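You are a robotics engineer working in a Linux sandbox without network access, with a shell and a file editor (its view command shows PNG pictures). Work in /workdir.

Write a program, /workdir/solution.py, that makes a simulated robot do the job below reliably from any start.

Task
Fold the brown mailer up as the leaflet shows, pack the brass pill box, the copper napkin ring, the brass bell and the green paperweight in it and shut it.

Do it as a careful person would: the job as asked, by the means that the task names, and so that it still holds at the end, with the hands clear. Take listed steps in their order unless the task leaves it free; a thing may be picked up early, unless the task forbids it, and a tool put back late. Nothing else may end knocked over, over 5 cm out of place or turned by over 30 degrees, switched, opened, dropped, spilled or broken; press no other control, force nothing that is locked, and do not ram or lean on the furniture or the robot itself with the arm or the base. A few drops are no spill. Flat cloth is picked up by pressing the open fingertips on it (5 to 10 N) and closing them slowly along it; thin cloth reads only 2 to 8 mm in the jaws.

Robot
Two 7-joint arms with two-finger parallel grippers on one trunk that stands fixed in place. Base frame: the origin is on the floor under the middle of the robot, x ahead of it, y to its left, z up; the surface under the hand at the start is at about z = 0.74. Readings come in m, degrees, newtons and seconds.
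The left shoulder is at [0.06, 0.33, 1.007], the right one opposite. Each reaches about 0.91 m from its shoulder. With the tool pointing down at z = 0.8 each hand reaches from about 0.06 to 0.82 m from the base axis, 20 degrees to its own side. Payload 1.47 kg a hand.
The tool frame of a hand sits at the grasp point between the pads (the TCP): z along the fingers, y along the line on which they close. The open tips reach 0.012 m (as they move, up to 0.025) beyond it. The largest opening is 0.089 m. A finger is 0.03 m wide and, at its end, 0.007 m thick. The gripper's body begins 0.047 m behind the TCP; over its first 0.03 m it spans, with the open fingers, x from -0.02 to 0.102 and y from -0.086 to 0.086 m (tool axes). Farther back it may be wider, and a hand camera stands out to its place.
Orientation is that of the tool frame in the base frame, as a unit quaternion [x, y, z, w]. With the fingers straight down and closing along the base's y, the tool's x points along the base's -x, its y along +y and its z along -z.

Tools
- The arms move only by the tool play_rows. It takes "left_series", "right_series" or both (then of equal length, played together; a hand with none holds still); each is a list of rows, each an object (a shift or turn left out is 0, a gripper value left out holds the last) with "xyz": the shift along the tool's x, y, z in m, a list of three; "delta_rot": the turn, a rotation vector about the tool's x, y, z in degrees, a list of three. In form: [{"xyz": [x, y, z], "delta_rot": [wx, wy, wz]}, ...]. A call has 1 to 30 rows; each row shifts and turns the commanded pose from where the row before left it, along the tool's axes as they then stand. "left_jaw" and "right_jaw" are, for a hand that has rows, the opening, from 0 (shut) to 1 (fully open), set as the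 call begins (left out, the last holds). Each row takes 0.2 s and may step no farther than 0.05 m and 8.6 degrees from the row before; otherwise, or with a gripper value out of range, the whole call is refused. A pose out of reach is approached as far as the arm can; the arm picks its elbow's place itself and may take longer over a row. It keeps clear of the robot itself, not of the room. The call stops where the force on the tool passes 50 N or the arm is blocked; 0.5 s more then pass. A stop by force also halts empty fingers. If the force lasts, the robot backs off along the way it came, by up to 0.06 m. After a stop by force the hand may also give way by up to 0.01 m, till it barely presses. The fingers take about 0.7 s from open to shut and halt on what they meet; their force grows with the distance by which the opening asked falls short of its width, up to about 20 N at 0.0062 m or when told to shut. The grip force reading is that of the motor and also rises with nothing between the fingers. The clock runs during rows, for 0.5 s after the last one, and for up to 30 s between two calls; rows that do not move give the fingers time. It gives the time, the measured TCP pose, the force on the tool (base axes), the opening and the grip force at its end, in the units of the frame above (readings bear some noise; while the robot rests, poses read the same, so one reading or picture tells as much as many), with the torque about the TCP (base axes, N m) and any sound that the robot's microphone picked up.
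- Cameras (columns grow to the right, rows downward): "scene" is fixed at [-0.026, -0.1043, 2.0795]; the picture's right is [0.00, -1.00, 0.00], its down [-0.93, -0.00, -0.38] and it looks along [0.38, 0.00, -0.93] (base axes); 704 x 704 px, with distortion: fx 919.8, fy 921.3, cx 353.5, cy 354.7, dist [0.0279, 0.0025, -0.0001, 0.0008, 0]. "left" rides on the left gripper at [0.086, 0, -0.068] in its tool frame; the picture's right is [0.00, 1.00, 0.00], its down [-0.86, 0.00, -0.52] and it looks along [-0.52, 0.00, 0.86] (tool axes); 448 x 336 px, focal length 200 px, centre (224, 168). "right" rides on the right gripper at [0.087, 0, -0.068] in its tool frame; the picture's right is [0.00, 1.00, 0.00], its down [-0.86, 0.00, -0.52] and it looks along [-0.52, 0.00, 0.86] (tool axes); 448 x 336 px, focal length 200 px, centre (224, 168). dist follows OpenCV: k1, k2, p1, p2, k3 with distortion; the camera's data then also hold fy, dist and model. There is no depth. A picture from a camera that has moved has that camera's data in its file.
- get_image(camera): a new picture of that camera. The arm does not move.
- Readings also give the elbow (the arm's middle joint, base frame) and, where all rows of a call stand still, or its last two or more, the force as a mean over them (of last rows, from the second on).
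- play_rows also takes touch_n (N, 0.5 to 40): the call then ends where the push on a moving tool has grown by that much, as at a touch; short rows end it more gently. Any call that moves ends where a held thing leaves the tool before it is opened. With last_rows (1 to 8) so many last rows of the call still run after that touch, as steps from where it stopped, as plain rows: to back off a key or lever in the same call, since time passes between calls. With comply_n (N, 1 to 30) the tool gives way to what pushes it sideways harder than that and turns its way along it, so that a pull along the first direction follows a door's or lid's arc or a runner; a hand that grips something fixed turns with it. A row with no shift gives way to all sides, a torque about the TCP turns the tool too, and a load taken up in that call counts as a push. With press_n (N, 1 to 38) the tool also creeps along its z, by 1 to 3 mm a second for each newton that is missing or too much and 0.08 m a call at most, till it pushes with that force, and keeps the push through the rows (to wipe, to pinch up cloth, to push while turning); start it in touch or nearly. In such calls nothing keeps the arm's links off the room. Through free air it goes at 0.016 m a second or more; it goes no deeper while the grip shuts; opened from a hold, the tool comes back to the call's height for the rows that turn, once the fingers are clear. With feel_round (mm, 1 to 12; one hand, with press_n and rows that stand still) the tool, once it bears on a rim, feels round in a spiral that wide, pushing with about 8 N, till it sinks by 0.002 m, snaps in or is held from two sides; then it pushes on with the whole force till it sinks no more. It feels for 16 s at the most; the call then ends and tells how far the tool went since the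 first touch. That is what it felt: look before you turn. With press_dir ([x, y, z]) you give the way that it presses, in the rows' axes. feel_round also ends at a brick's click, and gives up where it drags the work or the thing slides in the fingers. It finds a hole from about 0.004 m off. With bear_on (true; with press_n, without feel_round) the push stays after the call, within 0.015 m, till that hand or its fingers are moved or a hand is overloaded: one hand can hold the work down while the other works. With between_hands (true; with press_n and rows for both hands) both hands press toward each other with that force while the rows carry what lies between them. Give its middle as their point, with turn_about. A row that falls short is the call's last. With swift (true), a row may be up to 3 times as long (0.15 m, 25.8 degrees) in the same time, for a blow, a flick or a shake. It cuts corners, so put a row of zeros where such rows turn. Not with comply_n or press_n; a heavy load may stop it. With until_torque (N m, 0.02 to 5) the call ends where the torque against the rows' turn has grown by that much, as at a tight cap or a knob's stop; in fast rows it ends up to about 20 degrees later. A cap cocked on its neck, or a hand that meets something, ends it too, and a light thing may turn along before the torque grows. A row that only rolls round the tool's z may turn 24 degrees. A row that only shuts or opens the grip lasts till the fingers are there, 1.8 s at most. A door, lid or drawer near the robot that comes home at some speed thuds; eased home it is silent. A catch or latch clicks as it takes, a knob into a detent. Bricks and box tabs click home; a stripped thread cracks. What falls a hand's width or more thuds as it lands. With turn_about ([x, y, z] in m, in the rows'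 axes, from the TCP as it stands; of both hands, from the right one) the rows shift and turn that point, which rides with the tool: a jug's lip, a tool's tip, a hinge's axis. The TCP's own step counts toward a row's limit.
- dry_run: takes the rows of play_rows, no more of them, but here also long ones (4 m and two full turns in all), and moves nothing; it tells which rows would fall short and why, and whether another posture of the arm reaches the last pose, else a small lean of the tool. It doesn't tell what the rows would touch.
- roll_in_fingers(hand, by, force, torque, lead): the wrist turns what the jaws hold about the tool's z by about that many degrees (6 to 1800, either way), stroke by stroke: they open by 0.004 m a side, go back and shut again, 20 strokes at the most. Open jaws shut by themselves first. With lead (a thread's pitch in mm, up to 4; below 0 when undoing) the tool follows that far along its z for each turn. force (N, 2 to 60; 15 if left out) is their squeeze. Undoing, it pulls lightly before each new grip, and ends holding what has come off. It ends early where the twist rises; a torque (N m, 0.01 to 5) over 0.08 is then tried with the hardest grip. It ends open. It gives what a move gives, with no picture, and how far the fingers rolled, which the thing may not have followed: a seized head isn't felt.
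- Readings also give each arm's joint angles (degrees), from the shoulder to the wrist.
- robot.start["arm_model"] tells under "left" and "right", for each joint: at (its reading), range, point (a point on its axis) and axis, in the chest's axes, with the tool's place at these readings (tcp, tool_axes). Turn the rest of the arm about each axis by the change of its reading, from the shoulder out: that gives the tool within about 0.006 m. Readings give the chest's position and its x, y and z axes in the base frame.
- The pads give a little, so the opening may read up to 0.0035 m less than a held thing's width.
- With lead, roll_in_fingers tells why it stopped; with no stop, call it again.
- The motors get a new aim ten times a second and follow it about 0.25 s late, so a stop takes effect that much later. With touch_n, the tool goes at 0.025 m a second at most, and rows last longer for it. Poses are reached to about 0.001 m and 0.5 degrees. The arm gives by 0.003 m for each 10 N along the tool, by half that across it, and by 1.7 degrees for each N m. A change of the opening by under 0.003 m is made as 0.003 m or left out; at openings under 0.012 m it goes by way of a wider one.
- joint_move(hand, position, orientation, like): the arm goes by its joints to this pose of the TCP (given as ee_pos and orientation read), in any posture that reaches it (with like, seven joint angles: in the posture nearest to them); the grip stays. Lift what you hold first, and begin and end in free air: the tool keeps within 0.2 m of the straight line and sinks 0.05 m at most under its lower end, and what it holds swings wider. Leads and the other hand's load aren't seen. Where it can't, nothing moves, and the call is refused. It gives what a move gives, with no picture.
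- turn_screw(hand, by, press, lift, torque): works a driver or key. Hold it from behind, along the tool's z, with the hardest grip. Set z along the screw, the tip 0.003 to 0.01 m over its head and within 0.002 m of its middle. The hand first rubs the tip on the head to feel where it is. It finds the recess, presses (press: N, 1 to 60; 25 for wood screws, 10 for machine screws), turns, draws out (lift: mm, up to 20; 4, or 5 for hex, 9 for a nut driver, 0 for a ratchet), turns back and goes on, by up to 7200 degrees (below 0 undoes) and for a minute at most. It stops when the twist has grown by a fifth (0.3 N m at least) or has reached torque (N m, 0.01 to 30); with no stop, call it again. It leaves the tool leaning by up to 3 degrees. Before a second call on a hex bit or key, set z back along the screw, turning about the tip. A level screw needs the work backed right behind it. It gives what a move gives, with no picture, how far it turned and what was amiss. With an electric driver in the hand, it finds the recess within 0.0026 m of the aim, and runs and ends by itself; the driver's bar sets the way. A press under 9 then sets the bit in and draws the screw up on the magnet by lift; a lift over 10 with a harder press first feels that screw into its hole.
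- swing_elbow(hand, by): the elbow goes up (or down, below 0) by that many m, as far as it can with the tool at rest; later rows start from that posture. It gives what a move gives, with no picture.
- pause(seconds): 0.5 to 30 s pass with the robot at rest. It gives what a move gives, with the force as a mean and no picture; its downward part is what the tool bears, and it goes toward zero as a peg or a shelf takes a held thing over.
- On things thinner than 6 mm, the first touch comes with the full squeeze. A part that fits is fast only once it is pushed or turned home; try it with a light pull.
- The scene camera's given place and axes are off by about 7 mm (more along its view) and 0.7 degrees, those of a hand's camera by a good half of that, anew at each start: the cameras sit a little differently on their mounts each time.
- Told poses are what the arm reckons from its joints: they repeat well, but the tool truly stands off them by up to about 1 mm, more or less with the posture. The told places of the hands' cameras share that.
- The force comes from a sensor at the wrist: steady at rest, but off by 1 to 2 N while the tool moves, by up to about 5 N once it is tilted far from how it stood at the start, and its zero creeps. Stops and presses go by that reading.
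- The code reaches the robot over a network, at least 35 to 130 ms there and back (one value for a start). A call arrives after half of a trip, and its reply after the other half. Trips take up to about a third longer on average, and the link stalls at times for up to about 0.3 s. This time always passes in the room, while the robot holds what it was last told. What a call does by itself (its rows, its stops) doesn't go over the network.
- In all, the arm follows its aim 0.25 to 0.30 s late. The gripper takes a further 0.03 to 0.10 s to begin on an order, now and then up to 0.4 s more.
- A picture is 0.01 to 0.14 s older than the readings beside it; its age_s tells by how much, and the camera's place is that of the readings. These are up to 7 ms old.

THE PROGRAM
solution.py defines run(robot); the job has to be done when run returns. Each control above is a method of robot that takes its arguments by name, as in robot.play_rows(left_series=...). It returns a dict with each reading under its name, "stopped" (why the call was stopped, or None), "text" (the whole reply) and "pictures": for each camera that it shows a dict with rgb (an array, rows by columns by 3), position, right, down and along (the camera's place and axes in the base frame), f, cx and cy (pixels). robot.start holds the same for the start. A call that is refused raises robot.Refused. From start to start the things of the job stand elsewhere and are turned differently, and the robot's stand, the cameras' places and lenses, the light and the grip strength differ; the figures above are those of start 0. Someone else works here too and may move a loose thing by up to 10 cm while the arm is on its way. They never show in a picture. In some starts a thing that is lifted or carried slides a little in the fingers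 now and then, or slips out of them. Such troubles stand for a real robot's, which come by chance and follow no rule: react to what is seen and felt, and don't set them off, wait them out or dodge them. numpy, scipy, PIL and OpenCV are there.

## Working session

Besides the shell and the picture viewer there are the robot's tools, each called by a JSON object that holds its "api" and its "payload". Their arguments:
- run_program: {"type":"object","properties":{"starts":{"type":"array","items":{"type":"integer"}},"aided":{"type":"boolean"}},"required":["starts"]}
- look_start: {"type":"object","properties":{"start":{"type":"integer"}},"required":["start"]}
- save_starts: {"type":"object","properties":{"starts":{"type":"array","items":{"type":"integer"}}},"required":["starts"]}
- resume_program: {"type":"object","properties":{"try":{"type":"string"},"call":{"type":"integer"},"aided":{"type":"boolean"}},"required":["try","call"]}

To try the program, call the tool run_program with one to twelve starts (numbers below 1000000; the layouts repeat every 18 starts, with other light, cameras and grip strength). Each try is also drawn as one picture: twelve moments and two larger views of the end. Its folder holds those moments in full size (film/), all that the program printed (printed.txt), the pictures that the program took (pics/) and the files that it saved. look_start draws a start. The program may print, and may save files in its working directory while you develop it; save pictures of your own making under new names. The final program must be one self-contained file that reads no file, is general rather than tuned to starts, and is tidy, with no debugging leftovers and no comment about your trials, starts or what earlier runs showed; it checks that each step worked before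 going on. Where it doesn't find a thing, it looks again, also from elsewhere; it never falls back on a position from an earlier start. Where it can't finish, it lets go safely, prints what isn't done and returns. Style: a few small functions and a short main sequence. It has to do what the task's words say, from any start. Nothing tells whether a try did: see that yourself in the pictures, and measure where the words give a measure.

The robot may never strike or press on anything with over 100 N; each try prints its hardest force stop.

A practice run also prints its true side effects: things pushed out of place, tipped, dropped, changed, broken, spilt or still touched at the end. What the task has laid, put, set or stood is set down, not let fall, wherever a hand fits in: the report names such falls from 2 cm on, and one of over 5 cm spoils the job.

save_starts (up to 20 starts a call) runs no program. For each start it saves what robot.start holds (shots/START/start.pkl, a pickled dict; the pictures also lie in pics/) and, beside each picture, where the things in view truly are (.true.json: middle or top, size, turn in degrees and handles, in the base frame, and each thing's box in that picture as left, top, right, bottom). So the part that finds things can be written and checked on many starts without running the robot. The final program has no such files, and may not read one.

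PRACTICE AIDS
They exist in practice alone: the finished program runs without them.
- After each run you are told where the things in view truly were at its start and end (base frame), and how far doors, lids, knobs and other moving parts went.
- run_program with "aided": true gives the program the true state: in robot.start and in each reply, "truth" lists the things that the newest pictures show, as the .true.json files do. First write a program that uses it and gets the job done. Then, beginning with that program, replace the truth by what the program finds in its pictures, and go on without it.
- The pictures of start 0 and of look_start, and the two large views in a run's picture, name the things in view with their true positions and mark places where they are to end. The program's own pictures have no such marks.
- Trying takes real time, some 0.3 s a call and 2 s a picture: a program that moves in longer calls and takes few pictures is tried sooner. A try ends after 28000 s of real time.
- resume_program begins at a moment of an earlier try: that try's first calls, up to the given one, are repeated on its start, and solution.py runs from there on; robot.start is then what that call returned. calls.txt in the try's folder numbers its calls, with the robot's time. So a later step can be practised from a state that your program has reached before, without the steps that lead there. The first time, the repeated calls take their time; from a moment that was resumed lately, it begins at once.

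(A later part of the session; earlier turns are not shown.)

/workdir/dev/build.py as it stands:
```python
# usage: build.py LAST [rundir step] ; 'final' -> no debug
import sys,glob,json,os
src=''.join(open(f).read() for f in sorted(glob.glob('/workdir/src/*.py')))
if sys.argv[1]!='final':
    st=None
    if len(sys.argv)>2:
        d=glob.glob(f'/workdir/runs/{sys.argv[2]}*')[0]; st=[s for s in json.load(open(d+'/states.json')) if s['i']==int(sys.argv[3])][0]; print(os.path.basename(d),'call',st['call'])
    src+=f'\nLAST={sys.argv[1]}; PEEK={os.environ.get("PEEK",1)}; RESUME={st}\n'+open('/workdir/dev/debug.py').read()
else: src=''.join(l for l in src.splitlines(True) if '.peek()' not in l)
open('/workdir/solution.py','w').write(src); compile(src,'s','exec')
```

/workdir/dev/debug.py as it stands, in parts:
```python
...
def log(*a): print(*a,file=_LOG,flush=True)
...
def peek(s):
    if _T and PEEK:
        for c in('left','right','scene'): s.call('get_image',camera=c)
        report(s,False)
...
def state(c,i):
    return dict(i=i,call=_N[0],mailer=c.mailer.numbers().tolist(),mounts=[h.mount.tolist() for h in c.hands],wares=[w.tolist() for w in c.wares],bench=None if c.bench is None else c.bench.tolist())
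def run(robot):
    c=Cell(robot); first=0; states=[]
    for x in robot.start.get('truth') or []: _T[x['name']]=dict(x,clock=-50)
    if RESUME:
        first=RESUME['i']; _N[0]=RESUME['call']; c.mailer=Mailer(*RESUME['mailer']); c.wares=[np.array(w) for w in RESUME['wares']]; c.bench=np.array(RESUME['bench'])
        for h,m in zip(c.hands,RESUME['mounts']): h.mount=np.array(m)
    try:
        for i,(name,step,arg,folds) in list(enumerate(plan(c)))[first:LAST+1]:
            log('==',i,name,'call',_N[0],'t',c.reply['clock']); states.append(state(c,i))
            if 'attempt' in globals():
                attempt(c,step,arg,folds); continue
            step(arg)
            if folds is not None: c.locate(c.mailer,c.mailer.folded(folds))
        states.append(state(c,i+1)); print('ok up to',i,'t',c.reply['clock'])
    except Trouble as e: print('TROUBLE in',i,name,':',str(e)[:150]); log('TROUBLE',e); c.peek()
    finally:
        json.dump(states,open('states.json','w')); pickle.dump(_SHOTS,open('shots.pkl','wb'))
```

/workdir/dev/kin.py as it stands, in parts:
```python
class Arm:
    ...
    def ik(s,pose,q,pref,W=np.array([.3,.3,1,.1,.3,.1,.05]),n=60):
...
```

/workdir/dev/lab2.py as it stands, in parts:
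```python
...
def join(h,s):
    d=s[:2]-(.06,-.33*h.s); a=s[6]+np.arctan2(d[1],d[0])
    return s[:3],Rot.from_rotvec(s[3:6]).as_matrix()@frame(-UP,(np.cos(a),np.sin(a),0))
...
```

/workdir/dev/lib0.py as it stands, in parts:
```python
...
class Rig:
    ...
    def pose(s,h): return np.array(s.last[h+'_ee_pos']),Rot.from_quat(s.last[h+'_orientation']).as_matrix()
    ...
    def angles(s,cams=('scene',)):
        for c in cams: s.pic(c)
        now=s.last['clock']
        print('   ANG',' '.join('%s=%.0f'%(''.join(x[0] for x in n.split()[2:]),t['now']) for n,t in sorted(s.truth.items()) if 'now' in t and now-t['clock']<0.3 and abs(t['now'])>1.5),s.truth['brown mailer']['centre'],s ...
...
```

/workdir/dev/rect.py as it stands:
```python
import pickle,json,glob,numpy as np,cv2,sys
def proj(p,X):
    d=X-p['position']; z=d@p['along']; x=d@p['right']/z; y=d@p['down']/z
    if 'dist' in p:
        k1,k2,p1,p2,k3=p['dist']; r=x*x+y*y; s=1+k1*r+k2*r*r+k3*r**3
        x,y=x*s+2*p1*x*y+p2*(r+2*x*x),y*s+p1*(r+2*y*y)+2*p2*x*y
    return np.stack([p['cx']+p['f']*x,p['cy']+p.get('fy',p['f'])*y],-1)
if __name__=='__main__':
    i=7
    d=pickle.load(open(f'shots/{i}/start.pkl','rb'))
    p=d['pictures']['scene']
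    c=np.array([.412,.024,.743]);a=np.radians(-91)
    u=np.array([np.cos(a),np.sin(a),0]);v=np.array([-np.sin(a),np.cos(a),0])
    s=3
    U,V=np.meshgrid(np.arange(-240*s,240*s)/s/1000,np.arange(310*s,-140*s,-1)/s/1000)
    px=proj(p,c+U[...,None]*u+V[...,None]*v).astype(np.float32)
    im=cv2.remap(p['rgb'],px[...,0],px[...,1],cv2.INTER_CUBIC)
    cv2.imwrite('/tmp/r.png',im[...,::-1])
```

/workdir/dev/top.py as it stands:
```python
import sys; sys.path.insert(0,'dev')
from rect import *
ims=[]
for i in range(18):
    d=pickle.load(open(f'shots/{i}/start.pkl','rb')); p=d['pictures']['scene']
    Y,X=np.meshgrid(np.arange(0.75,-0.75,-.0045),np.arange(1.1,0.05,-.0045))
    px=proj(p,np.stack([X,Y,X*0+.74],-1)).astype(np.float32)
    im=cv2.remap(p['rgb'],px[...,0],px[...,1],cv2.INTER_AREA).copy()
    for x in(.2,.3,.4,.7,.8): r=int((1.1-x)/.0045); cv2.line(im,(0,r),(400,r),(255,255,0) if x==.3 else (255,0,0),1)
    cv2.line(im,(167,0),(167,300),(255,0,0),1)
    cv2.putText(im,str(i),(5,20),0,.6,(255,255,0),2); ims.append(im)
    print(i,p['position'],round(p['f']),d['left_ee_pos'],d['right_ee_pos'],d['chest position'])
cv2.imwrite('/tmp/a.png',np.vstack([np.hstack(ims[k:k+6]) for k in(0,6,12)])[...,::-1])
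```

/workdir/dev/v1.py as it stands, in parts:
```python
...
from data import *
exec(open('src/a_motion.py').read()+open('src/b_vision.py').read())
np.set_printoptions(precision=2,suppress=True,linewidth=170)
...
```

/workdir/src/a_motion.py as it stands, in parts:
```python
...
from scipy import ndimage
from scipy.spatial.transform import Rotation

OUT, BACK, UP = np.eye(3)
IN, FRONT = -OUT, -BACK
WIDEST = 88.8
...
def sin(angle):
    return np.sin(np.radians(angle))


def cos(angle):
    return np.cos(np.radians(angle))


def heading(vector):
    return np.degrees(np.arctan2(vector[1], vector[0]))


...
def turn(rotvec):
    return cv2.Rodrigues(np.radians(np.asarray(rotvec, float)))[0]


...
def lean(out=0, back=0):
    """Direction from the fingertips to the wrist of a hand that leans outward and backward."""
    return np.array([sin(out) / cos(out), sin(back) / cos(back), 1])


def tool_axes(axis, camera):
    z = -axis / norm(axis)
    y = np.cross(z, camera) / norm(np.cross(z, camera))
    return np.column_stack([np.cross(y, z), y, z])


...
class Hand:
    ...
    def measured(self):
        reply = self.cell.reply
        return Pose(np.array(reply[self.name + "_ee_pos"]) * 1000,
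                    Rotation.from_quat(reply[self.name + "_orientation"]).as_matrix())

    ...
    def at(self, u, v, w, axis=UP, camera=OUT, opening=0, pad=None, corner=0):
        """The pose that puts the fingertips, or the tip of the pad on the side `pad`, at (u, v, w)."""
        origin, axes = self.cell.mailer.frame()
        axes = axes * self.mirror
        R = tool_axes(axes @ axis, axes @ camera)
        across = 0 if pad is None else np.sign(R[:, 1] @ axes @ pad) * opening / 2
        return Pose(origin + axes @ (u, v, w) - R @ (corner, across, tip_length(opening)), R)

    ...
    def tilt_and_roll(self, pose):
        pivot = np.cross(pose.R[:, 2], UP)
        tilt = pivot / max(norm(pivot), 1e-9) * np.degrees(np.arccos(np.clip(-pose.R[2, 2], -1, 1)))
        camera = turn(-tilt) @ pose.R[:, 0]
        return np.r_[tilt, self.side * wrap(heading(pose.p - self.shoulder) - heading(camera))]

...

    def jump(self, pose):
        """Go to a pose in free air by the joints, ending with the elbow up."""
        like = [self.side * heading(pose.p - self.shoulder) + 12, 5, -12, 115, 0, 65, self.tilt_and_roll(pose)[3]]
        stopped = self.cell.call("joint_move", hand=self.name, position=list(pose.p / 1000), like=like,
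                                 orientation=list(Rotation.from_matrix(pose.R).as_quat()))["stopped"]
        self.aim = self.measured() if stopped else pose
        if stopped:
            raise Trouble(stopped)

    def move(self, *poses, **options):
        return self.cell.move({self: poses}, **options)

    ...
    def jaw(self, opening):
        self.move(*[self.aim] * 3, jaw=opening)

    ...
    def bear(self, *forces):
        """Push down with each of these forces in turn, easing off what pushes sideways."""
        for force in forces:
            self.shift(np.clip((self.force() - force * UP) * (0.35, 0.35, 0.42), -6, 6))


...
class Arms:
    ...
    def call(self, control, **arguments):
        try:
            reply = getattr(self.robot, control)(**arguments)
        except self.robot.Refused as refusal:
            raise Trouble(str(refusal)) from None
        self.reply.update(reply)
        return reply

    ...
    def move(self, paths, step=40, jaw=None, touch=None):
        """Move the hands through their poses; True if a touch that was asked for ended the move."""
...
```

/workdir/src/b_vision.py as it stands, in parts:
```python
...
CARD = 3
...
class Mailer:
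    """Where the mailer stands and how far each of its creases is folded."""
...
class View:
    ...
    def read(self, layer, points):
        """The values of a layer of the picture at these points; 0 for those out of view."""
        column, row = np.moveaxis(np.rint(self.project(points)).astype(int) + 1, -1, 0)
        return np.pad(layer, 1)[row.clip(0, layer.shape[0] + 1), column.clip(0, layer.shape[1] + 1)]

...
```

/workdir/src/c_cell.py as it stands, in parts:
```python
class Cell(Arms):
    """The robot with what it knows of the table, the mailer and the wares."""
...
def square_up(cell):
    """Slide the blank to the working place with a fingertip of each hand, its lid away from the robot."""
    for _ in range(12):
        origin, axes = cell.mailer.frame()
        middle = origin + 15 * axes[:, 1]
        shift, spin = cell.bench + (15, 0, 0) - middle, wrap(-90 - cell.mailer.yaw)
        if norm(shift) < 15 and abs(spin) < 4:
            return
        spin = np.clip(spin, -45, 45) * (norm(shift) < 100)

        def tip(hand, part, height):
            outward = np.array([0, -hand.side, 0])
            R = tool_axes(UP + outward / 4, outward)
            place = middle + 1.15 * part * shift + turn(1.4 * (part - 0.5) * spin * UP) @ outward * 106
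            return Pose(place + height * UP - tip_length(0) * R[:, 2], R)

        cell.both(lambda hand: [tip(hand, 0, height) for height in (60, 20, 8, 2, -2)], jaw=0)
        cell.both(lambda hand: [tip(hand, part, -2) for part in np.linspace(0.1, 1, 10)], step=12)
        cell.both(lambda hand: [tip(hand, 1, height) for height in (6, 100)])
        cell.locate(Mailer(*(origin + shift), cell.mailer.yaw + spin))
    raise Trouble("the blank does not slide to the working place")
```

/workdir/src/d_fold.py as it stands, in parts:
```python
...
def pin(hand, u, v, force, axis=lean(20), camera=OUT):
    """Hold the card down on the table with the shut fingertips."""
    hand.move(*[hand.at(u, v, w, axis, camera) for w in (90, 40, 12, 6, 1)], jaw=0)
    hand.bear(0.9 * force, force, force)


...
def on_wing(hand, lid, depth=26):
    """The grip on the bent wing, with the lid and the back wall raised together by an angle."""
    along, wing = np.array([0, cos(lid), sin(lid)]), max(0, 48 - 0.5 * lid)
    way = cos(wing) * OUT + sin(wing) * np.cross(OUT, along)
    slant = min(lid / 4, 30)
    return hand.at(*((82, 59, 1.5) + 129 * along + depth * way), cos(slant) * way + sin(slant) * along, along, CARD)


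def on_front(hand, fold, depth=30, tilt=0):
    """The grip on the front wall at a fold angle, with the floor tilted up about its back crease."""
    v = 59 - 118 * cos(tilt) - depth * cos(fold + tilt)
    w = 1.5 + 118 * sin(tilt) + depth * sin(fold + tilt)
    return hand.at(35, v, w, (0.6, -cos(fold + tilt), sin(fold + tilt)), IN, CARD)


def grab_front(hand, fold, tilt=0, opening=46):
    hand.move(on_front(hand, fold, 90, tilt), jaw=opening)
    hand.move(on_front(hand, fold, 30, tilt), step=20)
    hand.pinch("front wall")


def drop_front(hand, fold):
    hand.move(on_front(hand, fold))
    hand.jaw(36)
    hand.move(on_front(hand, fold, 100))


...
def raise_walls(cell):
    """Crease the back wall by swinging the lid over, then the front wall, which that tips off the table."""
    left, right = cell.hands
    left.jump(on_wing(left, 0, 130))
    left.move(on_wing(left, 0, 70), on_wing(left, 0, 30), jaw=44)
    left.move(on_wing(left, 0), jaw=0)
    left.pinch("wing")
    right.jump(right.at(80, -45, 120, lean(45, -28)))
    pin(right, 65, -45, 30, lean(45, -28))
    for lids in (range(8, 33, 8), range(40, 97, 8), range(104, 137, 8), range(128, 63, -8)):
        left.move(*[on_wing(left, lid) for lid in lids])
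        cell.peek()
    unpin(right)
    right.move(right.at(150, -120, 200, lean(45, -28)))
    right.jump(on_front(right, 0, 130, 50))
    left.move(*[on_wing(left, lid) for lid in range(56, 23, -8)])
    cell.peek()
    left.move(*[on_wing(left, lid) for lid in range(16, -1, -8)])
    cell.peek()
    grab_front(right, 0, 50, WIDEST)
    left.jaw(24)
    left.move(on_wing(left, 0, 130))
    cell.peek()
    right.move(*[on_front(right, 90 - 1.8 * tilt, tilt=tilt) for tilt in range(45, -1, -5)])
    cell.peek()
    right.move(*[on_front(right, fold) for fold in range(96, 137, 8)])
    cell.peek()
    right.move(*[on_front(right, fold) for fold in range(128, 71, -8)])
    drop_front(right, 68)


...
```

```bash
cd /workdir && cat > dev/L <<'E'
#!/bin/bash
# usage: L run [from-step]
d=$(ls -d /workdir/runs/$1* | head -1)
sed -n "/^== ${2:-}/,\$p" $d/log.txt | grep -v "look_from" | cut -c1-200
E
chmod +x dev/L; dev/L 070
```

```text
== 4 raise the front and back walls call 95 t 145.8
  96 raise_walls jm L [177.4 188.3 107.6] F[0.1 -0.9 -1.3] op88.8 J[15 96 41 57 -25]   
  97 raise_walls  L [103.5 187.9 24.6] F[-0.2 -0.3 -1.1] op43.7 J[18 95 43 46 -26]   
  98 raise_walls  L [98.2 188.5 24.7] F[-1. -1.3 3.1] op4.4 J[18 95 44 46 -26]   
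  99 raise_walls  L [98.2 188.5 24.7] F[-1. -1.3 3.1] op4.4 J[18 95 44 46 -26]   
  100 raise_walls jm R [88.1 -50.1 127.6] F[-1.1 0.2 0. ] op88.8 J[-76 168 21 -18 73]   
  101 pin  R [64.6 -45.4 12. ] F[3.8 -3.9 28.1] op0.0 J[-114 163 11 -43 60]   
  102 pin  R [64.6 -45.4 12. ] F[0.4 -1.4 25.2] op0.0 J[-114 163 11 -43 60]   
  103 pin  R [64.6 -45.4 12. ] F[1.2 -1.9 29.7] op0.0 J[-115 163 10 -43 59]   
  104 pin  R [64.6 -45.5 12. ] F[0.6 -0.4 29.6] op0.0 J[-115 163 10 -43 59]   
  105 raise_walls  L [104.5 161.5 81.8] F[-2.2 0.2 -4.1] op3.3 J[34 112 65 42 -73] | R [64.4 -45.7 12.5] F[0.8 -0.3 30.2] op0.0 J[-115 163 10 -43 59]   
  PEEK [453.5  -0.5 740. ] -91.3 err [-8.6  0.3] -0.3 tilt 2 fw=2 l=8 llw=32
  109 raise_walls  L [109.8 45.6 130.7] F[1.4 1. -2. ] op3.7 J[44 130 68 58 -147] | R [64.3 -45.7 12.2] F[0.7 -0.3 30. ] op0.0 J[-115 163 10 -43 59]   
  PEEK [453.5  -0.5 740. ] -91.3 err [-7.6  0.4] -0.3 tilt 1 bw=92 llw=2
  113 raise_walls  L [110.8 -32.2 92. ] F[1.4 2.3 -2.3] op3.3 J[81 164 33 -11 -176] | R [64.2 -46.3 12. ] F[0.5 -0.8 29.5] op0.0 J[-115 163 10 -43 59]   
  PEEK [453.5  -0.5 740. ] -91.3 err [-7.6  2.4] -1.3 tilt 0 l=6 rlw=-5
  117 raise_walls  L [106.6 108.2 121. ] F[-3.3 -3.1 -6. ] op3.3 J[67 123 44 35 -98] | R [64.6 -45.4 11.9] F[1.2 -0.3 29.8] op0.0 J[-115 163 10 -43 59]   
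  PEEK [453.5  -0.5 740. ] -91.3 err [-9.5 -0.7] 0.7 tilt 0 bw=64 llw=16
  121 unpin  R [65. -45.2 101.8] F[-1.6 0.5 0.4] op0.0 J[-86 167 23 -28 69]   
  122 raise_walls  R [150.3 -120. 199.4] F[-1.3 0.1 0.2] op0.0 J[-19 181 29 28 78]   
  123 raise_walls jm R [34.6 -100.8 191.5] F[-1.6 0.3 0.3] op0.0 J[10 171 -44 -15 -18]   
  124 raise_walls  L [104.2 170.5 68.9] F[-0.5 -1.6 0.4] op3.7 J[48 110 44 33 -52]   
  PEEK [453.5  -0.5 740. ] -91.3 err [-32.8 -34.2] -9.3 tilt 35 bw=54 l=10 llw=30
  128 raise_walls  L [102.6 190.2 26.3] F[2. 0.8 7.2] op6.3 J[30 95 31 43 -19]   
  PEEK [453.5  -0.5 740. ] -91.3 err [-31.5 -47.2] -8.3 tilt 54 bw=54 l=5 llw=34
  132 grab_front  L [103.1 190.2 25.5] F[1.7 1.8 5.6] op6.3 J[30 96 31 43 -19] | R [41.4 -81.7 169.1] F[-1.1 0.5 0.2] op88.8 J[31 170 -30 -27 -30]   
  133 grab_front  L [102.9 190. 25.6] F[2.1 1. 6. ] op6.3 J[30 96 31 42 -19] | R [40.7 -42.5 123.2] F[-1. 0.4 0.3] op88.8 J[48 166 -2 -38 -62]   
  134 grab_front  R [34.5 -36.3 115.1] F[-2.2 0.3 1.9] op5.9 J[48 166 -2 -37 -63]   
  135 raise_walls  L [99.7 190.3 24.9] F[-0.1 -0.3 -0.9] op24.1 J[30 96 31 42 -19]   
  136 raise_walls  L [168.9 186.8 97.6] F[-0. -0.9 -1.4] op24.1 J[30 97 31 53 -19]   
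  PEEK [453.5  -0.5 740. ] -91.3 err [-34.7 -40.2] -3.3 tilt 39 fw=8 bw=42 llw=15 row=3
  140 raise_walls  R [33.2 -55.2 41.8] F[0.1 1.6 21.6] op3.3 J[73 145 -62 17 -21]   
  PEEK [453.5  -0.5 740. ] -91.3 err [-42.4  -6.4] 0.7 tilt 0 fw=87 bw=46 llw=15
  144 raise_walls  R [35.4 -35.9 28.1] F[3.3 2.1 10.2] op3.0 J[71 107 -24 66 -37]   
  PEEK [453.5  -0.5 740. ] -91.3 err [-44.7   4.5] -0.3 tilt 0 fw=136 bw=48 lfe=-2 llw=15 rfe=-2
  148 raise_walls  R [35.7 -68. 30.7] F[-0.7 -0. 0.3] op3.0 J[13 158 -42 -28 -28]   
  149 drop_front  R [35.5 -69.9 29.4] F[-0.8 0.1 0.1] op3.0 J[9 161 -29 -33 -38]   
  150 drop_front  R [35.8 -71. 29.4] F[-0.8 0.3 0.2] op35.9 J[9 161 -28 -33 -38]   
  151 drop_front  R [35.7 -96.5 94.4] F[-0.6 0.2 0.1] op35.9 J[12 162 -60 -23 -6]   
  SEE [450.7 -45.3 740. ] -91.6 err [ 0.3 -0.3] 0.4 tilt 0 fw=67/66 bw=51/ llw=14/
```

```bash
cd /workdir && cat > dev/k1.py <<'E'
import pickle,glob
exec(''.join(open(f).read() for f in sorted(glob.glob('/workdir/src/*.py'))))
Rot=Rotation
exec(open('/workdir/dev/kin.py').read())
np.set_printoptions(precision=0,suppress=True,linewidth=170)
class Rb: start=pickle.load(open('/workdir/shots/0/start.pkl','rb'))
c=Cell(Rb()); L,R=c.hands
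for h in c.hands: h.arm=Arm(Rb.start['arm_model'][h.name],np.array(Rb.start['chest position']))
def J(h,pose,q0=None):
    like=np.radians([h.side*heading(pose.p-h.shoulder)+12,5,-12,115,0,65,h.tilt_and_roll(pose)[3]])
    q,e=h.arm.ik((pose.p/1000,pose.R),like if q0 is None else np.radians(q0),like)
    return np.degrees(q).round().astype(int) if e<2e-3 else None
E
cat > /tmp/k.py <<'E'
exec(open('/workdir/dev/k1.py').read())
def ow(hand,lid,cam,slant=12):
    along, wing = np.array([0, cos(lid), sin(lid)]), max(0, 48 - 0.5 * lid)
    way = cos(wing) * OUT + sin(wing) * np.cross(OUT, along)
    return hand.at(*((82, 59, 1.5) + 129 * along + 26 * way), cos(slant) * way + sin(slant) * along, cam*along, CARD)
for x in(400,450,500):
    c.mailer=Mailer(x,0,740,-90); print('x',x)
    print(' hold',[str(J(R,R.at(80,-50,3,lean(o,b),cam))) for o,b,cam in((50,0,FRONT),(55,-10,OUT),(25,-35,OUT))])
    for cam in(1,-1):
        q=None; o=[]
        for lid in range(0,137,17): q=J(L,ow(L,lid,cam),q); o.append(str(q))
        print(' wing',o[::4])
    print(' front',[str(J(R,R.at(35,-36,115,(k,-cos(52),sin(52)),cam))) for k,cam in((0.6,IN),(0,IN),(-.5,OUT))])
E
python3 /tmp/k.py; python3 dev/top.py >/dev/null
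```

```text
x 400
 hold ['None', '[ 32  14 -16 156 106  55   2]', '[ 59  24 -10 171   9 -54 127]']
 wing ['[ 12  42  -6  95  53  65 -30]', '[  12   18  -14  134   90   76 -129]', 'None']
 wing ['[ -40   66   61   98  -15   50 -170]', '[ 12  18 -14 134  90  76  51]', '[ 12  17 -18 155  93  87 -38]']
 front ['[ 56  -5 -12 173   1 -36 -58]', '[ 63 -10  -8 151 -68  34  22]', 'None']
x 450
 hold ['None', '[ 28  19 -14 147 102  55   6]', '[ 49  25 -11 165   0 -49 124]']
 wing ['[ 10  51  -4  80  50  70 -25]', '[   9   25  -12  124   90   77 -125]', 'None']
 wing ['[ -30   67   55   83   -8   57 -175]', '[  9  25 -12 124  90  77  55]', '[ 10  22 -16 147  93  87 -34]']
 front ['[ 46   1 -13 165 -15 -35 -52]', '[ 57  -4  -9 146 -71  29  18]', 'None']
x 500
 hold ['None', '[ 24  24 -13 138  97  56  11]', '[ 42  26 -11 158  -7 -44 124]']
 wing ['[  7  62  -2  59  46  76 -18]', '[   6   32   -9  113   89   76 -120]', 'None']
 wing ['None', '[  6  32  -9 113  89  76  60]', '[  8  26 -13 138  94  86 -30]']
 front ['[ 138  -35  -94  155   39  -37 -117]', '[ 53   2 -11 140 -71  25  14]', '[118  38 -69 124 -15  44 163]']
```

View /tmp/a.png

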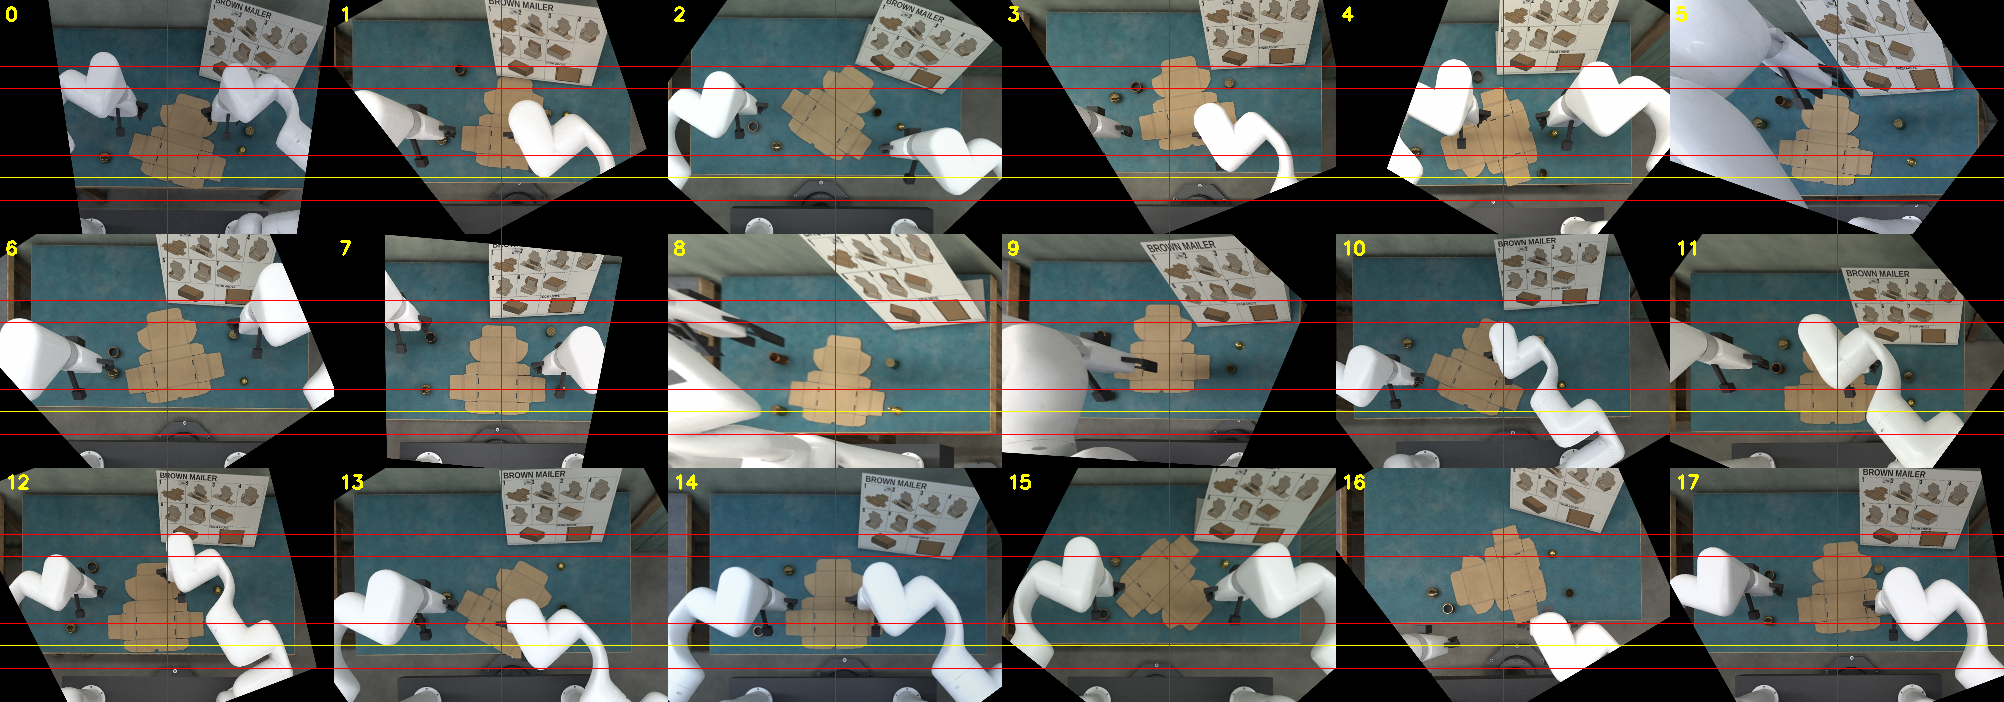

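```bash
cd /workdir && python3 - <<'E'
s=open('src/a_motion.py').read()
a=s.index("    def jump(self"); b=s.index("        self.aim = self.measured() if stopped")
s=s[:a]+'''    def posture(self, pose):
        """Joint angles that reach the pose with the elbow up and the wrist bent the usual way."""
        model = {key: np.array(value) for key, value in self.cell.reply["arm_model"][self.name].items()}
        goal = pose.p / 1000 - self.cell.reply["chest position"]

        def miss(angles):
            p, R = model["tcp"], model["tool_axes"].T
            for point, axis, change in reversed(list(zip(model["point"], model["axis"], angles - model["at"]))):
                joint = turn(axis * change)
                p, R = point + joint @ (p - point), joint @ R
            return np.r_[3 * (p - goal), (R - pose.R).ravel(), (angles[2] + 12) / 3000]

        low, high = model["range"].T + [[6], [-6]]
        low[5] = 10
        tries = [least_squares(miss, [30, 10, -12, 120, 0, 60, roll], bounds=(low, high)) for roll in (-120, 0, 120)]
        return min(tries, key=lambda result: result.cost).x

    def jump(self, pose):
        """Go to a pose in free air by the joints."""
        stopped = self.cell.call("joint_move", hand=self.name, position=list(pose.p / 1000),
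                                 orientation=list(Rotation.from_matrix(pose.R).as_quat()),
                                 like=list(self.posture(pose)))["stopped"]
'''+s[b:]
s=s.replace("from scipy.spatial","from scipy.optimize import least_squares\nfrom scipy.spatial")
open('src/a_motion.py','w').write(s)
s=open('src/d_fold.py').read()
s=s.replace('''    slant = min(lid / 4, 30)
    return hand.at(*((82, 59, 1.5) + 129 * along + depth * way), cos(slant) * way + sin(slant) * along, along, CARD)''','''    return hand.at(*((82, 59, 1.5) + 129 * along + depth * way), way + along / 5, -along, CARD)''')
s=s.replace("def on_front(hand, fold, depth=30, tilt=0):","def on_front(hand, fold, depth=30, tilt=0, camera=OUT):")
s=s.replace("return hand.at(35, v, w, (0.6, -cos(fold + tilt), sin(fold + tilt)), IN, CARD)","return hand.at(35, v, w, (0.35 * (camera is OUT), -cos(fold + tilt), sin(fold + tilt)), camera, CARD)")
s=s.replace('''def grab_front(hand, fold, tilt=0, opening=46):
    hand.move(on_front(hand, fold, 90, tilt), jaw=opening)
    hand.move(on_front(hand, fold, 30, tilt), step=20)''','''def grab_front(hand, fold, opening=46, **grip):
    hand.jump(on_front(hand, fold, 130, **grip))
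    hand.move(on_front(hand, fold, 30, **grip), jaw=opening, step=20)''')
s=s.replace('''    right.jump(right.at(80, -45, 120, lean(45, -28)))
    pin(right, 65, -45, 30, lean(45, -28))
    for lids in (range(8, 33, 8), range(40, 97, 8), range(104, 137, 8), range(128, 63, -8)):''','''    right.jump(right.at(80, -45, 120, lean(50, -15)))
    pin(right, 75, -42, 30, lean(50, -15))
    for lids in (range(8, 137, 8), range(128, 63, -8)):''')
s=s.replace('''    right.move(right.at(150, -120, 200, lean(45, -28)))
    right.jump(on_front(right, 0, 130, 50))
    left.move(*[on_wing(left, lid) for lid in range(56, 23, -8)])
    cell.peek()
    left.move(*[on_wing(left, lid) for lid in range(16, -1, -8)])
    cell.peek()
    grab_front(right, 0, 50, WIDEST)''','''    right.jump(on_front(right, 0, 130, 55, IN))
    left.move(*[on_wing(left, lid) for lid in range(56, -1, -8)])
    cell.peek()
    grab_front(right, 0, WIDEST, tilt=55, camera=IN)''')
s=s.replace("on_front(right, 90 - 1.8 * tilt, tilt=tilt) for tilt in range(45, -1, -5)","on_front(right, 88 - 1.6 * tilt, 30, tilt, IN) for tilt in range(50, -1, -5)")
s=s.replace("on_front(right, fold) for fold","on_front(right, fold, camera=IN) for fold").replace("drop_front(right, 68)","drop_front(right, 68, camera=IN)")
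s=s.replace('''def drop_front(hand, fold):
    hand.move(on_front(hand, fold))
    hand.jaw(36)
    hand.move(on_front(hand, fold, 100))''','''def drop_front(hand, fold, **grip):
    hand.move(on_front(hand, fold, **grip))
    hand.jaw(36)
    hand.move(on_front(hand, fold, 120, **grip))''')
s=s.replace("for w in (90, 40, 12, 6, 1)], jaw=0)\n    hand.bear(0.9 * force, force, force)","for w in (90, 40, 16, 10, 4)], jaw=0)\n    hand.bear(0.8 * force, force, force, force)")
open('src/d_fold.py','w').write(s)
s=open('dev/debug.py').read()
s=s.replace("wares=[w.tolist()","model=c.reply['arm_model'],wares=[w.tolist()").replace("        for h,m in zip(c.hands,RESUME['mounts'])","        c.reply.setdefault('arm_model',RESUME['model'])\n        for h,m in zip(c.hands,RESUME['mounts'])")
open('dev/debug.py','w').write(s)
E
cat > /tmp/k.py <<'E'
exec(open('/workdir/dev/k1.py').read())
import time
print({k:np.shape(v) for k,v in Rb.start['arm_model']['left'].items()})
for x in(420,510):
    c.mailer=Mailer(x,0,740,-90); t=time.time()
    print(L.posture(on_wing(L,0,130)),L.posture(on_wing(L,0)),R.posture(R.at(80,-45,120,lean(50,-15))),R.posture(on_front(R,0,130,55,IN)),R.posture(on_front(R,62,130)),time.time()-t)
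E
python3 /tmp/k.py; python3 dev/build.py 6
```

```text
{'at': (7,), 'range': (7, 2), 'point': (7, 3), 'axis': (7, 3), 'slides': (7,), 'tcp': (3,), 'tool_axes': (3, 3)}
[  9.  37. -12.  91.  49.  77. 152.] [ 16.  45. -12.  90.  56.  69. 150.] [ 34. -15. -12. 159.  88.  36.  29.] [ 75. -26. -12. 148. -49.  50.   4.] [  58.  -24.  -15.  166.  -70.   10. -165.] 0.16475653648376465
[  5.  58. -12.  55.  50.  88. 161.] [ 11.  65. -12.  55.  54.  80. 161.] [ 28.   1. -12. 143.  84.  43.  30.] [ 60. -15. -12. 141. -49.  39.  -7.] [  92.  -16.  -60.  153.  -81.   10. -168.] 0.15621280670166016
```

{"api": "run_program", "payload": {"starts": [0], "aided": true}}

```text
start 0: the program ran to its end; ended at 111 s after 77 calls; force stops 1, the hardest at 50 N; side effects: order box right side is still touched; order box left side is still touched; picture: runs/071_start0/film.png
truly, at the start (base frame, m): brown mailer middle [0.401, -0.052, 0.741], turned -106.0 degrees; brass pill box middle [0.395, 0.271, 0.751], turned 98.0 degrees; brown mailer inside top [0.405, -0.053, 0.743], turned -106.0 degrees; copper napkin ring middle [0.628, 0.167, 0.753], turned 48.0 degrees; brass bell middle [0.435, -0.343, 0.756], turned -148.0 degrees; green paperweight middle [0.519, -0.374, 0.749], turned -49.0 degrees; brown mailer right back ear middle [0.453, -0.187, 0.741], turned to 0.0 degrees (shut 90.0, open 0.0); brown mailer right lid wing middle [0.542, -0.198, 0.741], turned to 0.0 degrees (shut 90.0, open 0.0); brown mailer right wall top middle [0.359, -0.201, 0.741], turned to 0.0 degrees (shut 90.0, open 0.0); brown mailer right inner wall middle [0.35, -0.231, 0.741], turned to 0.0 degrees (shut 90.0, open 0.0); brown mailer right outer wall middle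 [0.368, -0.17, 0.741], turned to -0.0 degrees (shut 90.0, open 0.0); brown mailer back wall middle [0.486, -0.075, 0.741], turned to -0.0 degrees (shut 90.0, open 0.0); brown mailer lid middle [0.569, -0.099, 0.741], turned to -0.0 degrees (shut 90.0, open 0.0); brown mailer left inner wall middle [0.451, 0.128, 0.741], turned to 0.0 degrees (shut 90.0, open 0.0); brown mailer left wall top middle [0.442, 0.097, 0.741], turned to 0.0 degrees (shut 90.0, open 0.0); brown mailer left outer wall middle [0.434, 0.066, 0.741], turned to -0.0 degrees (shut 90.0, open 0.0)
truly, at the end (base frame, m): brown mailer middle [0.407, -0.049, 0.741], turned -105.0 degrees; brass pill box middle [0.393, 0.351, 0.751], turned 112.0 degrees; brown mailer inside top [0.411, -0.05, 0.743], turned -105.0 degrees; copper napkin ring middle [0.631, 0.351, 0.753], turned 66.0 degrees; brass bell middle [0.418, -0.389, 0.756], turned -157.0 degrees; green paperweight middle [0.519, -0.374, 0.749], turned -49.0 degrees; brown mailer left outer wall middle [0.438, 0.07, 0.741], turned to -0.0 degrees (shut 90.0, open 0.0); brown mailer right outer wall middle [0.376, -0.167, 0.741], turned to -0.0 degrees (shut 90.0, open 0.0); brown mailer left wall top middle [0.446, 0.101, 0.742], turned to 0.1 degrees (shut 90.0, open 0.0); brown mailer right wall top middle [0.368, -0.198, 0.742], turned to 0.2 degrees (shut 90.0, open 0.0); brown mailer right back ear middle [0.462, -0.183, 0.742], turned to 0.0 degrees (shut 90.0, open 0.0); brown mailer left inner wall middle [0.454, 0.132, 0.742], turned to -0.0 degrees (shut 90.0, open 0.0); brown mailer right inner wall middle [0.36, -0.229, 0.742], turned to 0.0 degrees (shut 90.0, open 0.0); brown mailer left back ear middle [0.52, 0.042, 0.742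], turned to 0.0 degrees (shut 90.0, open 0.0); brown mailer left front ear middle [0.352, 0.086, 0.742], turned to 0.0 degrees (shut 90.0, open 0.0); brown mailer right front ear middle [0.294, -0.139, 0.742], turned to 0.0 degrees (shut 90.0, open 0.0)
truly, parts that move: brown mailer right back ear turns from 90 (shut) to 0 (open) degrees: 0 at the start, 0 to 0 on the way, 0 at the end; brown mailer right lid wing turns from 90 (shut) to 0 (open) degrees: 0 at the start, 0 to 0 on the way, 0 at the end; brown mailer right wall top turns from 90 (shut) to 0 (open) degrees: 0 at the start, 0 to 0.2 on the way, 0.2 at the end; brown mailer right inner wall turns from 90 (shut) to 0 (open) degrees: 0 at the start, 0 to 0 on the way, 0 at the end; brown mailer right outer wall turns from 90 (shut) to 0 (open) degrees: -0 at the start, -0 to -0 on the way, -0 at the end; brown mailer back wall turns from 90 (shut) to 0 (open) degrees: -0 at the start, -0 to -0 on the way, 0 at the end; brown mailer lid turns from 90 (shut) to 0 (open) degrees: -0 at the start, -0 to -0 on the way, -0 at the end; brown mailer left inner wall turns from 90 (shut) to 0 (open) degrees: 0 at the start, 0 to 0 on the way, -0 at the end
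TROUBLE in 2 square the blank up : stopped in row 3 (right hand): the force on the tool passed its limit at 50 N (the readings are from after the stop); the commanded pose is now the me
```

```bash
cd /workdir && dev/L 071 4 | grep -v " pin "
```

```text
(no output)
```

```bash
cd /workdir && tail -9 runs/071_start0/log.txt | cut -c1-250; grep -E "^  (67|68|69) " runs/069_start0/log.txt | cut -c1-200; sed -n '72,75p' runs/071_start0/calls.txt | cut -c1-400; grep -E " (pick|put) " runs/071_start0/log.txt | head -14 | cut -c1-150
```

```text
  68 look_from  L [449.1 112.4 168.9] F[0.1 0.1 0.1] op88.8 J[-13 108 -8 48 -127] | R [318. 106. 187.2] F[-0.5 0.4 0.5] op88.8 J[-7 149 -18 50 -118]   
  69 look_from jm L [216.5 -122.8 222.3] F[0.1 0.2 0. ] op88.8 J[-9 144 -5 67 115]   
  70 look_from jm R [150. -20.3 222.2] F[-0.7 0.4 0.1] op88.8 J[-9 144 -5 67 115]   
  SEE [400.4 -51.6 740. ] -105.6 err [-0.2 -0.7] 0.4 tilt 0 
== 2 square the blank up call 72 t 106.9
  73 square_up  L [106. 6.9 6.2] F[2.1 -6. 16.9] op0.0 J[-6 135 34 24 95] | R [105.4 23.9 5.9] F[4.2 -7.9 25. ] op0.0 J[-20 151 40 23 78]   
  74 square_up  L [109.5 9.3 6.7] F[0.2 -1.8 2.3] op0.0 J[-6 135 34 23 94] | R [100.3 31.4 6.6] F[-0.4 0.2 1.5] op0.0 J[-20 149 39 24 79] stopped in row 3 (right hand): the force on the tool passed its limit at 50  
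TROUBLE stopped in row 3 (right hand): the force on the tool passed its limit at 50 N (the readings are from after the stop); the commanded pose is now the measured one
  PEEK [400.4 -51.6 740. ] -105.6 err [ 4.3 -5.7] -0.6 tilt 0 
  67 clear_space  L [449.1 111.1 158.6] F[-0.4 0.1 -0.4] op50.3 J[0 109 -13 49 -123]   
  68 look_from  L [447.1 110.5 169.3] F[-0.6 0.6 -0.2] op88.8 J[0 108 -13 49 -123] | R [317.5 104.8 187.6] F[-0.9 0.6 0.1] op88.8 J[3 149 -11 49 -122]   
  69 look_from jm L [216.2 -122.9 222.8] F[0. 0.1 -0.1] op88.8 J[2 144 1 67 109]   
72 107.1 s get_image
73 109.9 s play_rows
74 111.0 s play_rows
75 111.2 s get_image
  22 pick  R [305.7 171.7 161.6] F[-0.2 0.6 0.1] op88.8 J[-14 131 -1 53 -141]   
  24 pick  R [269.3 110.4 54.6] F[-0.3 0.2 -0.5] op75.9 J[-4 155 -26 23 -109]   
  26 pick  R [269.5 110.3 14.4] F[0. 0.2 -0.3] op75.9 J[-5 155 -35 16 -101]   
  27 pick  R [269.4 110.3 14.5] F[-0.2 0.5 0. ] op75.9 J[-5 155 -35 16 -101]   
  28 pick  R [270.2 111.8 7.1] F[-0.3 0.3 0.2] op35.9 J[-5 155 -35 16 -101]   
  29 pick  R [270.9 110.7 25.2] F[-0.3 0.6 0.2] op35.9 J[-4 155 -30 19 -106]   
  30 pick  R [270.9 111. 24.7] F[-0.2 0.5 0.1] op10.7 J[-4 155 -30 19 -105]   
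  31 pick  R [270.5 111.5 65. ] F[0.1 0.2 -0.5] op10.7 J[-4 155 -23 27 -112]   
  33 put  R [319.7 107.1 49.9] F[-0.3 0.2 -0.3] op10.7 J[-7 158 -27 24 -109]   
  34 put  R [319.3 106.9 24.6] F[0. 0. 0.5] op10.7 J[-7 158 -32 18 -104] stopped in row 1 (right hand): the force on the tool changed by as much as   
  35 put  R [319.3 106.9 24.4] F[-0.1 0.2 -0.1] op17.8 J[-7 158 -32 18 -104]   
  36 put  R [319.5 107.2 74.6] F[-0.2 -0.1 -0.1] op17.8 J[-7 157 -23 29 -112]   
  39 pick  L [362.7 -48.7 161.8] F[0. 0.1 -0.4] op88.8 J[-14 138 -3 53 -140]   
  41 pick  L [308.5 -93.7 54.5] F[0.2 0.2 -0.3] op75.9 J[0 162 -25 23 -110]   
```

```bash
cd /workdir && python3 - <<'E'
s=open('src/c_cell.py').read()
s=s.replace("R = tool_axes(UP + outward / 4, outward)","R = tool_axes(UP, outward)").replace("(60, 20, 8, 2, -2)","(60, 20, 8, 4, 0.5)").replace("tip(hand, part, -2)","tip(hand, part, 0.5)")
open('src/c_cell.py','w').write(s)
E
cat > /tmp/k.py <<'E'
exec(open('/workdir/dev/k1.py').read())
c.mailer=Mailer(500,0,740,-90)
for k in(.2,.35,.6):
  for f in(62,75,88): print(k,f,*[R.posture(R.at(35,-59-d*cos(f),d*sin(f),(k,-cos(f),sin(f)),OUT)) for d in(130,30)])
for h in c.hands: print([str(h.posture(p)) for p in(h.at(190,-105,110,lean(42),FRONT),h.at(128,105,10,lean(42),FRONT),h.at(55,-40,26,lean(42),FRONT),h.at(235,0,7,lean(33),FRONT),h.at(90,25,17,lean(0,-30),FRONT),h.at(60,0,55,UP,FRONT))])
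E
python3 /tmp/k.py; python3 dev/build.py 4
```

```text
0.2 62 [ 30. -12.  12. 156. -42.  10. 169.] [   9.   14.   24.  140. -104.   10. -141.]
0.2 75 [ 52.  -8. -12. 146.  -6.  23. 134.] [ 85.  16. -40. 142.  46.  10.  92.]
0.2 88 [ 47.   1. -12. 131.  13.  41. 115.] [ 48.  15. -12. 133.  25.  26. 104.]
0.35 62 [  88.  -17.  -55.  154.  -82.   10. -166.] [102.  24. -53. 138. 128.  10.  16.]
0.35 75 [ 52.  -9. -12. 151.  15.  15. 114.] [ 72.  14. -28. 140.  75.  10.  61.]
0.35 88 [ 45.  -1. -12. 135.  26.  36. 103.] [ 47.  14. -12. 135.  46.  25.  85.]
0.6 62 [  4. -14.  46. 152. 115.  10.  24.] [ 52.  12. -12. 141. 142.  16. -17.]
0.6 75 [ 52.  -9. -12. 151.  60.  15.  70.] [ 50.  12. -12. 140. 100.  18.  30.]
0.6 88 [ 42.  -1. -12. 138.  48.  35.  81.] [ 43.  14. -12. 136.  71.  30.  58.]
['[ 11. -10. -12. 151.  53.  53. 141.]', '[ 17.  38. -12. 105.  66.  56. 139.]', '[ 33.  19. -12. 133.  80.  43. 133.]', '[ 10.  21. -12. 130.  56.  47. 133.]', '[ 34.  20.  -9. 131. -80.  10. -76.]', '[  43.   21.  -12.  117.    6.   43. -153.]']
['[ 11. -10. -12. 151.  53.  53. 141.]', '[ 17.  38. -12. 105.  66.  56. 139.]', '[ 33.  19. -12. 133.  80.  43. 133.]', '[ 10.  21. -12. 130.  56.  47. 133.]', '[ 34.  20.  -9. 131. -80.  10. -76.]', '[  43.   21.  -12.  117.    6.   43. -153.]']
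```

{"api": "resume_program", "payload": {"try": "071_start0", "call": 0, "aided": true}}

```text
refused: call: 1 to 77 in that try
```

```bash
cd /workdir && dev/L 072 2 | grep -v " pin \| pry_wing "
```

```text
ls: cannot access '/workdir/runs/072*': No such file or directory
sed: can't read /log.txt: No such file or directory
```

{"api": "run_program", "payload": {"starts": [0], "aided": true}}

```text
start 0: the program ran to its end; ended at 222 s after 153 calls; force stops 0; side effects: none; picture: runs/072_start0/film.png
truly, at the start (base frame, m): brown mailer middle [0.401, -0.052, 0.741], turned -106.0 degrees; brass pill box middle [0.395, 0.271, 0.751], turned 98.0 degrees; brown mailer inside top [0.405, -0.053, 0.743], turned -106.0 degrees; copper napkin ring middle [0.628, 0.167, 0.753], turned 48.0 degrees; brass bell middle [0.435, -0.343, 0.756], turned -148.0 degrees; green paperweight middle [0.519, -0.374, 0.749], turned -49.0 degrees; brown mailer right back ear middle [0.453, -0.187, 0.741], turned to 0.0 degrees (shut 90.0, open 0.0); brown mailer right lid wing middle [0.542, -0.198, 0.741], turned to 0.0 degrees (shut 90.0, open 0.0); brown mailer right wall top middle [0.359, -0.201, 0.741], turned to 0.0 degrees (shut 90.0, open 0.0); brown mailer right inner wall middle [0.35, -0.231, 0.741], turned to 0.0 degrees (shut 90.0, open 0.0); brown mailer right outer wall middle [0.368, -0.17, 0.741], turned to -0.0 degrees (shut 90.0, open 0.0); brown mailer back wall middle [0.486, -0.075, 0.741], turned to -0.0 degrees (shut 90.0, open 0.0); brown mailer lid middle [0.569, -0.099, 0.741], turned to -0.0 degrees (shut 90.0, open 0.0); brown mailer left inner wall middle [0.451, 0.128, 0.741], turned to 0.0 degrees (shut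 90.0, open 0.0); brown mailer left wall top middle [0.442, 0.097, 0.741], turned to 0.0 degrees (shut 90.0, open 0.0); brown mailer left outer wall middle [0.434, 0.066, 0.741], turned to -0.0 degrees (shut 90.0, open 0.0)
truly, at the end (base frame, m): brown mailer middle [0.448, -0.008, 0.741], turned -92.0 degrees; brass pill box middle [0.393, 0.351, 0.751], turned 112.0 degrees; brown mailer inside top [0.452, -0.008, 0.743], turned -92.0 degrees; copper napkin ring middle [0.631, 0.351, 0.753], turned 65.0 degrees; brass bell middle [0.418, -0.388, 0.756], turned -156.0 degrees; green paperweight middle [0.519, -0.374, 0.749], turned -49.0 degrees; brown mailer right front ear middle [0.374, -0.122, 0.767], turned to -1.0 degrees (shut 90.0, open 0.0); brown mailer left front ear middle [0.382, 0.11, 0.767], turned to -1.0 degrees (shut 90.0, open 0.0); brown mailer right inner wall middle [0.442, -0.194, 0.742], turned to 0.4 degrees (shut 90.0, open 0.0); brown mailer right wall top middle [0.443, -0.163, 0.742], turned to -0.4 degrees (shut 90.0, open 0.0); brown mailer left inner wall middle [0.453, 0.179, 0.742], turned to 0.2 degrees (shut 90.0, open 0.0); brown mailer right lid wing middle [0.572, -0.115, 0.836], turned to -3.8 degrees (shut 90.0, open 0.0); brown mailer left wall top middle [0.452, 0.147, 0.742], turned to 0.4 degrees (shut 90.0, open 0.0); brown mailer right outer wall middle [0.444, -0.13, 0.742], turned to 0.1 degrees (shut 90.0, open 0.0); brown mailer left lid wing middle [0.571, 0.09, 0.841], turned to 20.0 degrees (shut 90.0, open 0.0); brown mailer left outer wall middle [0.451, 0.115, 0.742], turned to 0.2 degrees (shut 90.0, open 0.0)
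truly, parts that move: brown mailer right back ear turns from 90 (shut) to 0 (open) degrees: 0 at the start, 0 to 0 on the way, 0 at the end; brown mailer right lid wing turns from 90 (shut) to 0 (open) degrees: 0 at the start, -20.1 to 1.4 on the way, -3.8 at the end; brown mailer right wall top turns from 90 (shut) to 0 (open) degrees: 0 at the start, -0.5 to 0.2 on the way, -0.4 at the end; brown mailer right inner wall turns from 90 (shut) to 0 (open) degrees: 0 at the start, 0 to 0.4 on the way, 0.4 at the end; brown mailer right outer wall turns from 90 (shut) to 0 (open) degrees: -0 at the start, -0 to 0.2 on the way, 0.1 at the end; brown mailer back wall turns from 90 (shut) to 0 (open) degrees: -0 at the start, -0 to 62 on the way, 54.8 at the end; brown mailer lid turns from 90 (shut) to 0 (open) degrees: -0 at the start, -0 to 6.3 on the way, -0 at the end; brown mailer left inner wall turns from 90 (shut) to 0 (open) degrees: 0 at the start, 0 to 0.2 on the way, 0.2 at the end
ok up to 4 t 221.5
```

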